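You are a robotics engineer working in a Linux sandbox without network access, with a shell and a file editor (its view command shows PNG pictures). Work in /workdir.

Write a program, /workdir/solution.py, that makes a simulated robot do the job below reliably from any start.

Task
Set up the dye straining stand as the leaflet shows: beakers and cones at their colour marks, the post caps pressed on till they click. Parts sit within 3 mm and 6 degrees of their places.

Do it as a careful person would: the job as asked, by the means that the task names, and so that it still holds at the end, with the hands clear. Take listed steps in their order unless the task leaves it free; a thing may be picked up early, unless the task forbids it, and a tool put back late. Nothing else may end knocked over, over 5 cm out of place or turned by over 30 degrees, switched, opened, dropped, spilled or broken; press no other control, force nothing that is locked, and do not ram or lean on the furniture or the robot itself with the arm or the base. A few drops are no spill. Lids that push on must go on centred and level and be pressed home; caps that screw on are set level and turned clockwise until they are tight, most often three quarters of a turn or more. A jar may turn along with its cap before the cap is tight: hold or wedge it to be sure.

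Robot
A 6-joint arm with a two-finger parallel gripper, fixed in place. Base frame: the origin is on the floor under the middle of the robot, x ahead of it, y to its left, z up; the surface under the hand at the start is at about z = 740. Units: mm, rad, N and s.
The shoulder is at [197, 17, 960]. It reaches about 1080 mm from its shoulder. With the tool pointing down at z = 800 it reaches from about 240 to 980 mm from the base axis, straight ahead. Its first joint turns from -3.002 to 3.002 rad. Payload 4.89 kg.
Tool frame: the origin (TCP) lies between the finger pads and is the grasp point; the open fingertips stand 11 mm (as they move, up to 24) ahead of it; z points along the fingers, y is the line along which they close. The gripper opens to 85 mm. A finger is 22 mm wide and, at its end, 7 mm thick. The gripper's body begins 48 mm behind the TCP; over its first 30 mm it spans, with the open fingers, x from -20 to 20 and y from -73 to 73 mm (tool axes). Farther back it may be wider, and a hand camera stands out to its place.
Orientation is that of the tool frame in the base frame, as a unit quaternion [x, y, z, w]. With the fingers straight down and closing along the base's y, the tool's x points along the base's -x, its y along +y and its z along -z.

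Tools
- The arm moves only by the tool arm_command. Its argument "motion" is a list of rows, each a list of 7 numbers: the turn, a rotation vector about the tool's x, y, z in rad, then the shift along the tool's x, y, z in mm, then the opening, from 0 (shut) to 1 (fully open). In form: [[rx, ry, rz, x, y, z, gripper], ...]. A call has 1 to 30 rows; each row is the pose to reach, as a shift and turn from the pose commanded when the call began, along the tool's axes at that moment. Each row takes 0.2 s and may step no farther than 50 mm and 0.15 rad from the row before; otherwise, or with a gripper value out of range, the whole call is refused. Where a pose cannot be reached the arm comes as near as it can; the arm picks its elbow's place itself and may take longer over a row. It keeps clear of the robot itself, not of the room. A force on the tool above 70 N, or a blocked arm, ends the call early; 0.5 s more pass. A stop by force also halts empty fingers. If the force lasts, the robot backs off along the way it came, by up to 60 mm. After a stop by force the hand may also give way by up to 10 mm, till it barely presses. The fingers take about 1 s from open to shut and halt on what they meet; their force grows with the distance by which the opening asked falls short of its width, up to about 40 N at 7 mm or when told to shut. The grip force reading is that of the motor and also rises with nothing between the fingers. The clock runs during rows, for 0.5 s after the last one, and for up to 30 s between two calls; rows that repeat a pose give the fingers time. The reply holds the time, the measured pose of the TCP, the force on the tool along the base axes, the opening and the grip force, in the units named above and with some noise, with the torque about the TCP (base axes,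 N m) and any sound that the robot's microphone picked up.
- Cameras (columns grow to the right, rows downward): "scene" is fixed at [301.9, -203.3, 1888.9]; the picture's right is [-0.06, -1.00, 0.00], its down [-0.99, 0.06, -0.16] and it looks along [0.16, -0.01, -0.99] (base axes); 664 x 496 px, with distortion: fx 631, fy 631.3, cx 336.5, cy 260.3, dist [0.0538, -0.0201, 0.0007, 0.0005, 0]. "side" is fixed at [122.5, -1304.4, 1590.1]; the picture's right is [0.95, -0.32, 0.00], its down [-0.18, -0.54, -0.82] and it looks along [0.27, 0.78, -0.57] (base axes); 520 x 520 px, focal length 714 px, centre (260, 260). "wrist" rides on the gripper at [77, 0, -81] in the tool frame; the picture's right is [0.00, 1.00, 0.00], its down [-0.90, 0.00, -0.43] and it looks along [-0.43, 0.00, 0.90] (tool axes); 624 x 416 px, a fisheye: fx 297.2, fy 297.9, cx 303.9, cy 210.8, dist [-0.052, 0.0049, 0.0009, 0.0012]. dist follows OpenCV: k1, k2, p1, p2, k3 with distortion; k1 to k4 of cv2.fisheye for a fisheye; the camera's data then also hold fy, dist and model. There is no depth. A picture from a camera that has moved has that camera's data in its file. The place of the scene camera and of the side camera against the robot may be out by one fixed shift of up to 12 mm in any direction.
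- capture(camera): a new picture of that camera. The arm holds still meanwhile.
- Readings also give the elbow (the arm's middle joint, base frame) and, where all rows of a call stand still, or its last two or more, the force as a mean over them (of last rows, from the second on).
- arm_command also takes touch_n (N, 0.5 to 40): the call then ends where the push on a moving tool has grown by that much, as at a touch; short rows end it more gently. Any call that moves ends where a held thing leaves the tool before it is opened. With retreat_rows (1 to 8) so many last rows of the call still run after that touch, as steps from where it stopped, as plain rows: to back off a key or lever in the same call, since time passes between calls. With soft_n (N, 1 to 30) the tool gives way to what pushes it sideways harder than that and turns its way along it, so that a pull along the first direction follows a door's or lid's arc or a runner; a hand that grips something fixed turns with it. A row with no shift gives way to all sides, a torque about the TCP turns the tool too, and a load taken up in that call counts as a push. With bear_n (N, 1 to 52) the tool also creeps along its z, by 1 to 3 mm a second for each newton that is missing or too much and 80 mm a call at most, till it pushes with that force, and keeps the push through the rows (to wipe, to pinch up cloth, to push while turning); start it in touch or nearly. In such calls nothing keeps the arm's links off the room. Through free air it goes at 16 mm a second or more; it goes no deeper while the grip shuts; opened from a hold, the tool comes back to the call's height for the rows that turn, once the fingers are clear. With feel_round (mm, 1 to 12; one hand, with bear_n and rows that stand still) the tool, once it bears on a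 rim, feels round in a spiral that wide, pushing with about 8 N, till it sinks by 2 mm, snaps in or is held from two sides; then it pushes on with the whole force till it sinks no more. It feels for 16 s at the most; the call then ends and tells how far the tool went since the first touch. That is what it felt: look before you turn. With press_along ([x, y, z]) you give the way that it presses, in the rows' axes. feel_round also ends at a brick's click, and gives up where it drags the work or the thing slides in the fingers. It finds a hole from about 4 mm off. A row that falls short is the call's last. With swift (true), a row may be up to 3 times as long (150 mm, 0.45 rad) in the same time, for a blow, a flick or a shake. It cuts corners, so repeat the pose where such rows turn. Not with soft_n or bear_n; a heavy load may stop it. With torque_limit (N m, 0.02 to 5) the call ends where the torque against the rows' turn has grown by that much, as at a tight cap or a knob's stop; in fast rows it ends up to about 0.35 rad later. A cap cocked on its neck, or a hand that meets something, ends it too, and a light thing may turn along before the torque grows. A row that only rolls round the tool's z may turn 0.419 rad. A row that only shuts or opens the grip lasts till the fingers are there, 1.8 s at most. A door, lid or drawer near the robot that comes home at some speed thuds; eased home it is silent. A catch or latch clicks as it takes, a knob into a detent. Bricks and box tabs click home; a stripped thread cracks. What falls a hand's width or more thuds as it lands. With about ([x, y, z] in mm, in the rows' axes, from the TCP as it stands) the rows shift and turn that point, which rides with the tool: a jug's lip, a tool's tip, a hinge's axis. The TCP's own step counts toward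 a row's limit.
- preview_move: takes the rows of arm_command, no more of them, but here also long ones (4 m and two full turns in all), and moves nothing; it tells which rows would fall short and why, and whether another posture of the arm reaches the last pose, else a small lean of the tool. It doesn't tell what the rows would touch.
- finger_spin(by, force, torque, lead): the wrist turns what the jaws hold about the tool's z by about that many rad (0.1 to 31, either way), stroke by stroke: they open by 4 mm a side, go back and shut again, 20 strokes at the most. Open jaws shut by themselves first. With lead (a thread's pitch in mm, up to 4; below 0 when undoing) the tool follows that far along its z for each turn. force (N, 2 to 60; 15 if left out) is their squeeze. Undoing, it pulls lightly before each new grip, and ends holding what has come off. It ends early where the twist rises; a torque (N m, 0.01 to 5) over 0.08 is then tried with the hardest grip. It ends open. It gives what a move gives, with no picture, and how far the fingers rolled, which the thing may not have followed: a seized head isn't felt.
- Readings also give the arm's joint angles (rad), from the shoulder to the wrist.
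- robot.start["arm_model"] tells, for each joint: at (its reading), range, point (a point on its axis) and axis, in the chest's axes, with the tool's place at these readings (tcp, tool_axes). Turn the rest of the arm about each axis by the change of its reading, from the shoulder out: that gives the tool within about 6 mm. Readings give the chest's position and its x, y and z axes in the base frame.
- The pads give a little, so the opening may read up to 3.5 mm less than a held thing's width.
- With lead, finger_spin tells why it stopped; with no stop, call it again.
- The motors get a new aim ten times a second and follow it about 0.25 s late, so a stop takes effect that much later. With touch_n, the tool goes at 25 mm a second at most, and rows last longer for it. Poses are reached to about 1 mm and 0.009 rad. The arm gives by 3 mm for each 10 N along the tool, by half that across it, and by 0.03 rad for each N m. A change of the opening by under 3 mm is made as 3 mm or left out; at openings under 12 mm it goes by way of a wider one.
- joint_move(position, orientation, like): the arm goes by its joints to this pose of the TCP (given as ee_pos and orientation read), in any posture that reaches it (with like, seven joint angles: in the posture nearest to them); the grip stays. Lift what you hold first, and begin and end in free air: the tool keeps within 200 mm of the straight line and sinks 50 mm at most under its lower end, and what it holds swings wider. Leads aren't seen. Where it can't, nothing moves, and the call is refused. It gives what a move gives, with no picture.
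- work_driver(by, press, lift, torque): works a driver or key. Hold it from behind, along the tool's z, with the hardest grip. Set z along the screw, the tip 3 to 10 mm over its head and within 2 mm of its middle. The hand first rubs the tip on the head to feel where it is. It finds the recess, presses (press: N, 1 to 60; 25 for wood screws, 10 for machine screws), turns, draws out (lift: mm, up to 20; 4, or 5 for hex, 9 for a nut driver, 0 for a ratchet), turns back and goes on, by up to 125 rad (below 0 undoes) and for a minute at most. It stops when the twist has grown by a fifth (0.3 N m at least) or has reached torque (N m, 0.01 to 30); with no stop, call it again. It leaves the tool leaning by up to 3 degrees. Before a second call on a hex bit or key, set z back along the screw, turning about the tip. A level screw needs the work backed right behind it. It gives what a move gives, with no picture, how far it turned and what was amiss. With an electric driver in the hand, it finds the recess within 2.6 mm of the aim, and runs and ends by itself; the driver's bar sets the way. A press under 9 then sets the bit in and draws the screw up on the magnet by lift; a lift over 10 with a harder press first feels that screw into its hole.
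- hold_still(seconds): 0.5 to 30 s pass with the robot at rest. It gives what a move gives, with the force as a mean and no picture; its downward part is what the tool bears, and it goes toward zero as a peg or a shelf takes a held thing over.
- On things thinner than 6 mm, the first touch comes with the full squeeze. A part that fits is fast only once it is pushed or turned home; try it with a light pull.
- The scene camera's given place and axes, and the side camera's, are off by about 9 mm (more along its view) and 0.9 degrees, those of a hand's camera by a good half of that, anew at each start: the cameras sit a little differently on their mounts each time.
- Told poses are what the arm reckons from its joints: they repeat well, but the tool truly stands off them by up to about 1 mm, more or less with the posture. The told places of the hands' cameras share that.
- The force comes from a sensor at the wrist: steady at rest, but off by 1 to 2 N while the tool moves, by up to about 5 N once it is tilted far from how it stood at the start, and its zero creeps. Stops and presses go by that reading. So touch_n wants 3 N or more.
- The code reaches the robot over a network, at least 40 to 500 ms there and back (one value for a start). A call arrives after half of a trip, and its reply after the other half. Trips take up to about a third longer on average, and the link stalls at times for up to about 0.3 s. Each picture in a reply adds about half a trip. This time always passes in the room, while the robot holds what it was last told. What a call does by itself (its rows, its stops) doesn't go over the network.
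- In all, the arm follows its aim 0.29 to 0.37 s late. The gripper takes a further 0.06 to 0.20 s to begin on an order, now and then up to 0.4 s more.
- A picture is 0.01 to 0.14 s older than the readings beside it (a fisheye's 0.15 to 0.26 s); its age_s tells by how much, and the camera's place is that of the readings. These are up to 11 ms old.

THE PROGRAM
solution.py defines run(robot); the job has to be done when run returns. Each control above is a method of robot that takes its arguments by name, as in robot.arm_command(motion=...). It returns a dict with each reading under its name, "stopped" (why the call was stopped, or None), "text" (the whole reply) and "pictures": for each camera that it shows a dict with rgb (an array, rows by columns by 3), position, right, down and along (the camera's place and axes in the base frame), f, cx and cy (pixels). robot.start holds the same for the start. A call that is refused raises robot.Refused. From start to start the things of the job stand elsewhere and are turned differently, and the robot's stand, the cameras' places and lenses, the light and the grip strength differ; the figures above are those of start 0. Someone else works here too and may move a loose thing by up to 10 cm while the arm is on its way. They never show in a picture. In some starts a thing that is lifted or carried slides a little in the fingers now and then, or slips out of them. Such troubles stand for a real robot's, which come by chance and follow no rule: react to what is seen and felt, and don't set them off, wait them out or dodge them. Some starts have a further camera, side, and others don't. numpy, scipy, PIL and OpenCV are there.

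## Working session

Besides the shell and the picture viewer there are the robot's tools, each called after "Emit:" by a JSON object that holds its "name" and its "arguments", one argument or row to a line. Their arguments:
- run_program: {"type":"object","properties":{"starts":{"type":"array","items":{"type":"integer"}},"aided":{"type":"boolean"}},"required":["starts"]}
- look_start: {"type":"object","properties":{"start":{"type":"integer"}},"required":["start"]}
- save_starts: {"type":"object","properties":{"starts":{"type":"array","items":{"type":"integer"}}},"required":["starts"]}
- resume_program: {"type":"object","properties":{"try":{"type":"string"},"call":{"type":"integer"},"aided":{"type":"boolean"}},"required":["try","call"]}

Start 0 reads:
time: 0.0
ee_pos: [263.4, -545.4, 1062.3]
orientation: [-0.001, 1.0, -0.001, 0.0]
force: [0.0, 0.0, 0.0]
moment: [0.0, 0.0, 0.0]
opening: 85.3
grasp_force: 0.0
joint angles: [-1.447, 0.192, 0.0, 1.567, 1.759, 1.571, -1.447]
elbow: [77.2, -79.1, 1376.9]
chest position: [0.2, 0.1, 959.9]
chest axes: [[1.0, 0.0004, 0.0], [-0.0004, 1.0, 0.0], [0.0, 0.0, 1.0]]
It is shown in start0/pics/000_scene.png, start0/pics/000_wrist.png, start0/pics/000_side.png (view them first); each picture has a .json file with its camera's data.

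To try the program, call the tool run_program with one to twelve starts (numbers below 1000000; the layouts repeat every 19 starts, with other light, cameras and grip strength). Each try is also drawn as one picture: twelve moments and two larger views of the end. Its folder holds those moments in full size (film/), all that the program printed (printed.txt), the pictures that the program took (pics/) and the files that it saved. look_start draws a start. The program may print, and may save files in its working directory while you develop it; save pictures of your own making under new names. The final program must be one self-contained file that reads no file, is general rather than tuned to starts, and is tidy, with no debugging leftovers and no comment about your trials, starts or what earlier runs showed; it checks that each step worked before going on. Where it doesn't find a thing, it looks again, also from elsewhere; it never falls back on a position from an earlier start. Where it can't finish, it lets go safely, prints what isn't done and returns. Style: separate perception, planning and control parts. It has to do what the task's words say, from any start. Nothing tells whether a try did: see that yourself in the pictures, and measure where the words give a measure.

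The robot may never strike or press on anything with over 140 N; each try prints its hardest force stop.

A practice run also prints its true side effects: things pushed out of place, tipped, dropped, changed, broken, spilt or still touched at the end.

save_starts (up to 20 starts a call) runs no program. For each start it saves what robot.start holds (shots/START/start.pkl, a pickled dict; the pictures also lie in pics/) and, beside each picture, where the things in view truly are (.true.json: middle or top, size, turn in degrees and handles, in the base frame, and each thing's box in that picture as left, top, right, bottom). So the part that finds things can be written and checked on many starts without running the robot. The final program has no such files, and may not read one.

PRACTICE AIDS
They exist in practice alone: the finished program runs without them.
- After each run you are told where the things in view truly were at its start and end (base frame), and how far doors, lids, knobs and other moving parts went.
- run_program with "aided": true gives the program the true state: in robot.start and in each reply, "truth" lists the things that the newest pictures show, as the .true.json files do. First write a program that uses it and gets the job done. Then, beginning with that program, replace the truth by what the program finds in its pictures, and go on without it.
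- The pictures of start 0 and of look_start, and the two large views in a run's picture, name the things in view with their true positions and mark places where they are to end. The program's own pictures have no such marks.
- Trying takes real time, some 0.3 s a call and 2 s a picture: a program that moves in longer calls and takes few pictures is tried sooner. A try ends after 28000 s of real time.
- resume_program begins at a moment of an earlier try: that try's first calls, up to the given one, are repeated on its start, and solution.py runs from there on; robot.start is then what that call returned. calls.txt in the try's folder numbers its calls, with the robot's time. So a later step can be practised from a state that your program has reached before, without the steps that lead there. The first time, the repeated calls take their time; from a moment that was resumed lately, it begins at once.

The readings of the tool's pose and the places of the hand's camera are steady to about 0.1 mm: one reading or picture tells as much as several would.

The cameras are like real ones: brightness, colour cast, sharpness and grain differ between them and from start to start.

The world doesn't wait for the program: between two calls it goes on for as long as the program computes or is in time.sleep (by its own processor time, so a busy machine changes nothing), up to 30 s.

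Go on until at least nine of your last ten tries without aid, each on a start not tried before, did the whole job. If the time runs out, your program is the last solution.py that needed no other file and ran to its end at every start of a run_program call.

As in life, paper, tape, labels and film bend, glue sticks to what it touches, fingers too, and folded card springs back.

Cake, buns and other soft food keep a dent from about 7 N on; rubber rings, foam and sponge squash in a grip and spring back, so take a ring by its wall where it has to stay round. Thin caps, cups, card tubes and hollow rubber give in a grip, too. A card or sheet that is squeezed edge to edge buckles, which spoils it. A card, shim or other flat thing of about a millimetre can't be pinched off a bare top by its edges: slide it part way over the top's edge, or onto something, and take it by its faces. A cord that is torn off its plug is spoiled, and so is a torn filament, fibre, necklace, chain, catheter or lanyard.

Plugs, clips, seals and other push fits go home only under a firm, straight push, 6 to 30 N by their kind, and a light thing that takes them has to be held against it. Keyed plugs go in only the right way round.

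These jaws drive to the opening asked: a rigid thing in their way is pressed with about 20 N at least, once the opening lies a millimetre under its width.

```bash
cd /workdir; ls -laR . | head -50; cat start0/pics/*.json; nproc; free -g; python3 -c "import cv2, scipy, numpy; print(cv2.__version__, scipy.__version__, numpy.__version__)"; python3 --version; pip list 2>/dev/null
```

```text
.:
total 16
drwxr-xr-x  4 agent agent 4096 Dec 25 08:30 .
drwxr-xr-x 22 root  root  4096 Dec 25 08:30 ..
drwxr-xr-x  2 agent agent 4096 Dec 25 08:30 pics
drwxr-xr-x  3 agent agent 4096 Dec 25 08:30 start0

./pics:
total 8
drwxr-xr-x 2 agent agent 4096 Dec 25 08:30 .
drwxr-xr-x 4 agent agent 4096 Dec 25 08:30 ..

./start0:
total 12
drwxr-xr-x 3 agent agent 4096 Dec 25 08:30 .
drwxr-xr-x 4 agent agent 4096 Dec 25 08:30 ..
drwxr-xr-x 2 agent agent 4096 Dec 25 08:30 pics

./start0/pics:
total 1308
drwxr-xr-x 2 agent agent   4096 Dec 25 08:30 .
drwxr-xr-x 3 agent agent   4096 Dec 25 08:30 ..
-rw-r--r-- 1 agent agent    275 Jan  1  1970 000_scene.json
-rw-r--r-- 1 agent agent 525084 Jan  1  1970 000_scene.png
-rw-r--r-- 1 agent agent    197 Jan  1  1970 000_side.json
-rw-r--r-- 1 agent agent 386289 Jan  1  1970 000_side.png
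-rw-r--r-- 1 agent agent    270 Jan  1  1970 000_wrist.json
-rw-r--r-- 1 agent agent 399892 Jan  1  1970 000_wrist.png
{"position": [301.9, -203.3, 1888.9], "right": [-0.0647, -0.9979, 0.0], "down": [-0.9853, 0.0639, -0.1583], "along": [0.158, -0.0102, -0.9874], "f": 631.0, "cx": 336.5, "cy": 260.3, "fy": 631.3, "dist": [0.0538, -0.0201, 0.0007, 0.0005, 0], "model": "radial", "age_s": 0.026}{"position": [122.5, -1304.4, 1590.1], "right": [0.9462, -0.3236, 0.0], "down": [-0.1844, -0.5391, -0.8218], "along": [0.266, 0.7776, -0.5698], "f": 714.3, "cx": 260.0, "cy": 260.0, "age_s": 0.049}{"position": [187.1, -544.9, 1143.4], "right": [-0.0018, 1.0, -0.0009], "down": [0.9028, 0.002, 0.4302], "along": [0.4302, -0.0001, -0.9028], "f": 297.2, "cx": 303.9, "cy": 210.8, "fy": 297.9, "dist": [-0.052, 0.0049, 0.0009, 0.0012], "model": "fisheye", "age_s": 0.193}2
               total        used        free      shared  buff/cache   available
Mem:               3           0           3           0           0           3
Swap:              0           0           0
4.12.0 1.16.1 2.3.5
Python 3.13.15
```

View /workdir/start0/pics/000_scene.png

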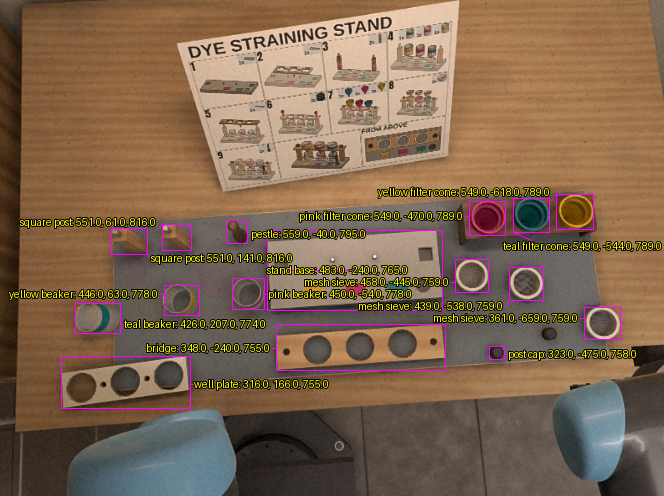

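View /workdir/start0/pics/000_wrist.png

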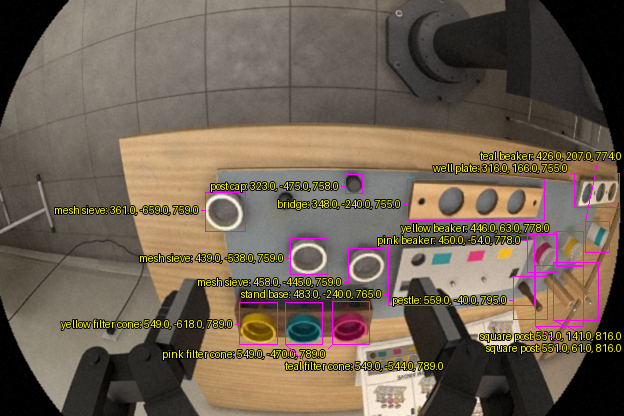

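View /workdir/start0/pics/000_side.png

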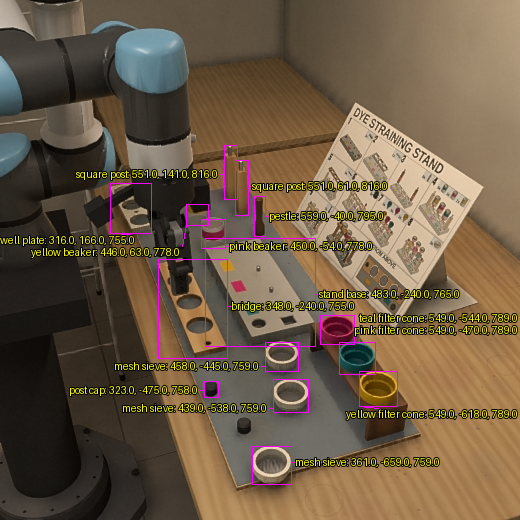

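Emit:
{"name": "save_starts", "arguments": {
  "starts": [0,1,2,3,4,5,6,7,8,9,10,11,12,13,14,15,16,17,18]
}}

```text
shots/0: start.pkl, pics/000_scene.true.json, pics/000_wrist.true.json, pics/000_side.true.json
shots/1: start.pkl, pics/000_scene.true.json, pics/000_wrist.true.json, pics/000_side.true.json
shots/2: start.pkl, pics/000_scene.true.json, pics/000_wrist.true.json, pics/000_side.true.json
shots/3: start.pkl, pics/000_scene.true.json, pics/000_wrist.true.json, pics/000_side.true.json
shots/4: start.pkl, pics/000_scene.true.json, pics/000_wrist.true.json, pics/000_side.true.json
shots/5: start.pkl, pics/000_scene.true.json, pics/000_wrist.true.json, pics/000_side.true.json
shots/6: start.pkl, pics/000_scene.true.json, pics/000_wrist.true.json, pics/000_side.true.json
shots/7: start.pkl, pics/000_scene.true.json, pics/000_wrist.true.json, pics/000_side.true.json
shots/8: start.pkl, pics/000_scene.true.json, pics/000_wrist.true.json, pics/000_side.true.json
shots/9: start.pkl, pics/000_scene.true.json, pics/000_wrist.true.json, pics/000_side.true.json
shots/10: start.pkl, pics/000_scene.true.json, pics/000_wrist.true.json, pics/000_side.true.json
shots/11: start.pkl, pics/000_scene.true.json, pics/000_wrist.true.json, pics/000_side.true.json
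shots/12: start.pkl, pics/000_scene.true.json, pics/000_wrist.true.json, pics/000_side.true.json
shots/13: start.pkl, pics/000_scene.true.json, pics/000_wrist.true.json, pics/000_side.true.json
shots/14: start.pkl, pics/000_scene.true.json, pics/000_wrist.true.json, pics/000_side.true.json
shots/15: start.pkl, pics/000_scene.true.json, pics/000_wrist.true.json, pics/000_side.true.json
shots/16: start.pkl, pics/000_scene.true.json, pics/000_wrist.true.json, pics/000_side.true.json
shots/17: start.pkl, pics/000_scene.true.json, pics/000_wrist.true.json, pics/000_side.true.json
shots/18: start.pkl, pics/000_scene.true.json, pics/000_wrist.true.json, pics/000_side.true.json
```

```bash
cd /workdir; ls shots/0 shots/0/pics; cat shots/0/pics/000_scene.true.json; echo; python3 -c "
import pickle
s=pickle.load(open('shots/0/start.pkl','rb'))
for k,v in s.items():
    if k=='pictures':
        for c,p in v.items(): print(c,{a:(b if a!='rgb' else b.shape) for a,b in p.items()})
    else: print(k,v)
"
```

```text
shots/0:
pics
start.pkl

shots/0/pics:
000_scene.json
000_scene.png
000_scene.true.json
000_side.json
000_side.png
000_side.true.json
000_wrist.json
000_wrist.png
000_wrist.true.json
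{"time_s": 0.0, "things": [{"name": "stand base", "centre": [483.0, -240.0, 765.0], "size": [300.0, 120.0, 33.0], "yaw": -90.0, "tilt": 0, "foot_top_z": [749.0, 782.0], "box": [267, 230, 442, 310]}, {"name": "well plate", "centre": [316.0, 166.0, 755.0], "size": [212.0, 58.0, 12.0], "yaw": -86.0, "tilt": 0, "foot_top_z": [749.0, 761.0], "box": [61, 356, 190, 408]}, {"name": "bridge", "centre": [348.0, -240.0, 755.0], "size": [290.0, 58.0, 12.0], "yaw": -90.0, "tilt": 0, "foot_top_z": [749.0, 761.0], "box": [276, 324, 445, 370]}, {"name": "square post", "centre": [551.0, 141.0, 816.0], "size": [22.0, 22.0, 134.0], "yaw": -90.0, "tilt": 0, "foot_top_z": [749.0, 883.0], "box": [111, 228, 147, 254]}, {"name": "square post", "centre": [551.0, 61.0, 816.0], "size": [22.0, 22.0, 134.0], "yaw": -90.0, "tilt": 0, "foot_top_z": [749.0, 883.0], "box": [162, 224, 191, 250]}, {"name": "yellow beaker", "centre": [446.0, 63.0, 778.0], "size": [48.0, 48.0, 58.0], "yaw": -90.0, "tilt": 0, "foot_top_z": [749.0, 807.0], "box": [164, 285, 199, 315]}, {"name": "yellow filter cone", "centre": [549.0, -618.0, 789.0], "size": [56.0, 56.0, 69.0], "yaw": -90.0, "tilt": 0, "foot_top_z": [755.0, 824.0], "box": [556, 194, 593, 229]}, {"name": "mesh sieve", "centre": [458.0, -445.0, 759.0], "size": [56.0, 56.0, 21.0], "yaw": 30.0, "tilt": 0, "foot_top_z": [749.0, 770.0], "box": [455, 259, 488, 292]}, {"name": "pink beaker", "centre": [450.0, -54.0, 778.0], "size": [48.0, 48.0, 58.0], "yaw": -90.0, "tilt": 0, "foot_top_z": [749.0, 807.0], "box": [232, 278, 264, 309]}, {"name": "pink filter cone", "centre": [549.0, -470.0, 789.0], "size": [56.0, 56.0, 69.0], "yaw": -90.0, "tilt": 0, "foot_top_z": [755.0, 824.0], "box": [469, 201, 505, 235]}, {"name": "mesh sieve", "centre": [439.0, -538.0, 759.0], "size":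 [56.0, 56.0, 21.0], "yaw": -90.0, "tilt": 0, "foot_top_z": [749.0, 770.0], "box": [509, 267, 543, 300]}, {"name": "teal beaker", "centre": [426.0, 207.0, 774.0], "size": [48.0, 48.0, 58.0], "yaw": 119.0, "tilt": 17, "foot_top_z": [737.0, 811.0], "box": [75, 303, 120, 333]}, {"name": "teal filter cone", "centre": [549.0, -544.0, 789.0], "size": [56.0, 56.0, 69.0], "yaw": -90.0, "tilt": 0, "foot_top_z": [755.0, 824.0], "box": [513, 198, 549, 232]}, {"name": "mesh sieve", "centre": [361.0, -659.0, 759.0], "size": [56.0, 56.0, 21.0], "yaw": 112.0, "tilt": 0, "foot_top_z": [749.0, 770.0], "box": [584, 307, 620, 339]}, {"name": "pestle", "centre": [559.0, -40.0, 795.0], "size": [24.0, 24.0, 92.0], "yaw": 25.0, "tilt": 0, "foot_top_z": [749.0, 841.0], "box": [227, 220, 247, 243]}, {"name": "post cap", "centre": [323.0, -475.0, 758.0], "size": [22.0, 22.0, 18.0], "yaw": -180.0, "tilt": 0, "foot_top_z": [749.0, 767.0], "box": [489, 346, 504, 359]}]}
stopped None
text time: 0.0
ee_pos: [263.4, -545.4, 1062.3]
orientation: [-0.001, 1.0, -0.001, 0.0]
force: [0.0, 0.0, 0.0]
moment: [0.0, 0.0, 0.0]
opening: 85.3
grasp_force: 0.0
joint angles: [-1.447, 0.192, 0.0, 1.567, 1.759, 1.571, -1.447]
elbow: [77.2, -79.1, 1376.9]
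chest position: [0.2, 0.1, 959.9]
chest axes: [[1.0, 0.0004, 0.0], [-0.0004, 1.0, 0.0], [0.0, 0.0, 1.0]]
time 0.0
ee_pos [263.4, -545.4, 1062.3]
orientation [-0.001, 1.0, -0.001, 0.0]
force [0.0, 0.0, 0.0]
moment [0.0, 0.0, 0.0]
opening 85.3
grasp_force 0.0
joint angles [-1.447, 0.192, 0.0, 1.567, 1.759, 1.571, -1.447]
elbow [77.2, -79.1, 1376.9]
chest position [0.2, 0.1, 959.9]
chest axes [[1.0, 0.0004, 0.0], [-0.0004, 1.0, 0.0], [0.0, 0.0, 1.0]]
scene {'position': array([ 301.9, -203.3, 1888.9]), 'right': array([-0.0647, -0.9979,  0.    ]), 'down': array([-0.9853,  0.0639, -0.1583]), 'along': array([ 0.158 , -0.0102, -0.9874]), 'f': 631.0, 'cx': 336.5, 'cy': 260.3, 'fy': 631.3, 'dist': array([ 0.0538, -0.0201,  0.0007,  0.0005,  0.    ]), 'model': 'radial', 'age_s': 0.026, 'rgb': (496, 664, 3)}
wrist {'position': array([ 187.1, -544.9, 1143.4]), 'right': array([-1.8e-03,  1.0e+00, -9.0e-04]), 'down': array([0.9028, 0.002 , 0.4302]), 'along': array([ 4.302e-01, -1.000e-04, -9.028e-01]), 'f': 297.2, 'cx': 303.9, 'cy': 210.8, 'fy': 297.9, 'dist': array([-0.052 ,  0.0049,  0.0009,  0.0012]), 'model': 'fisheye', 'age_s': 0.193, 'rgb': (416, 624, 3)}
side {'position': array([  122.5, -1304.4,  1590.1]), 'right': array([ 0.9462, -0.3236,  0.    ]), 'down': array([-0.1844, -0.5391, -0.8218]), 'along': array([ 0.266 ,  0.7776, -0.5698]), 'f': 714.3, 'cx': 260.0, 'cy': 260.0, 'age_s': 0.049, 'rgb': (520, 520, 3)}
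arm_model {'at': [-1.44653, 0.19146, 0.0, 1.56643, 1.75964, 1.57062, -1.4474], 'range': [[-2.96706, 2.96706], [-1.65806, 1.95477], [0.0, 0.0], [0.03491, 2.86234], [-1.15192, 4.76475], [-2.96706, 2.96706], [-3.05433, 3.05433]], 'point': [[60.0, 0.0, 0.0], [196.9, 17.1, 0.0], [196.9, 17.1, 0.0], [77.0, -79.4, 417.2], [124.7, -461.6, 344.3], [250.7, -445.9, 344.3], [263.1, -545.3, 244.4]], 'axis': [[0.0, 0.0, 1.0], [0.9923, 0.1239, 0.0], [0.0, 0.0, 0.0], [0.9923, 0.1239, 0.0], [-0.9923, -0.1239, 0.0], [-0.1239, 0.9923, -0.0016], [0.0003, -0.0015, -1.0]], 'slides': [False, False, False, False, False, False, False], 'tcp': [263.2, -545.5, 102.4], 'tool_axes': [[-1.0, -0.0008, -0.0003], [-0.0008, 1.0, -0.0015], [0.0003, -0.0015, -1.0]]}
```

Emit:
{"name": "look_start", "arguments": {
  "start": 1
}}

```text
time: 0.0
ee_pos: [510.6, -59.3, 990.7]
orientation: [0.0, 1.0, 0.0, -0.001]
force: [0.0, 0.0, 0.0]
moment: [0.0, 0.0, 0.0]
opening: 85.1
grasp_force: 0.2
joint angles: [-0.431, -0.065, 0.0, 2.03, 1.965, 1.571, -0.431]
elbow: [37.9, 17.9, 1384.1]
chest position: [0.1, -0.0, 960.0]
chest axes: [[1.0, 0.0004, 0.0], [-0.0004, 1.0, 0.0], [0.0, 0.0, 1.0]]
pictures: runs/002_start1/pics/000_scene.png, runs/002_start1/pics/000_wrist.png, runs/002_start1/pics/000_side.png
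```

```bash
cd /workdir; mkdir -p tmp; python3 -c "
import cv2, numpy as np
ims=[cv2.imread(f'shots/{i}/pics/000_scene.png') for i in range(19)]
print([i.shape for i in ims])
im=ims[0]
cv2.imwrite('tmp/leaf0.png',cv2.resize(im[0:200,170:470],None,fx=5,fy=5,interpolation=cv2.INTER_CUBIC))
cv2.imwrite('tmp/s0.png',cv2.resize(im[170:430,40:640],None,fx=3,fy=3,interpolation=cv2.INTER_CUBIC))
def pad(i):
    o=np.zeros((520,700,3),np.uint8); h,w=i.shape[:2]; s=min(520/h,700/w,1); i=cv2.resize(i,None,fx=s,fy=s); o[:i.shape[0],:i.shape[1]]=i; return o
for k in range(0,19,6):
    sub=[pad(i) for i in ims[k:k+6]]
    while len(sub)<6: sub.append(sub[0]*0)
    cv2.imwrite(f'tmp/m{k}.png',np.vstack([np.hstack(sub[:3]),np.hstack(sub[3:])]))
"
```

```text
[(496, 664, 3), (496, 664, 3), (496, 664, 3), (496, 664, 3), (496, 664, 3), (496, 664, 3), (496, 664, 3), (496, 664, 3), (496, 664, 3), (496, 664, 3), (496, 664, 3), (496, 664, 3), (496, 664, 3), (496, 664, 3), (496, 664, 3), (496, 664, 3), (496, 664, 3), (496, 664, 3), (496, 664, 3)]
```

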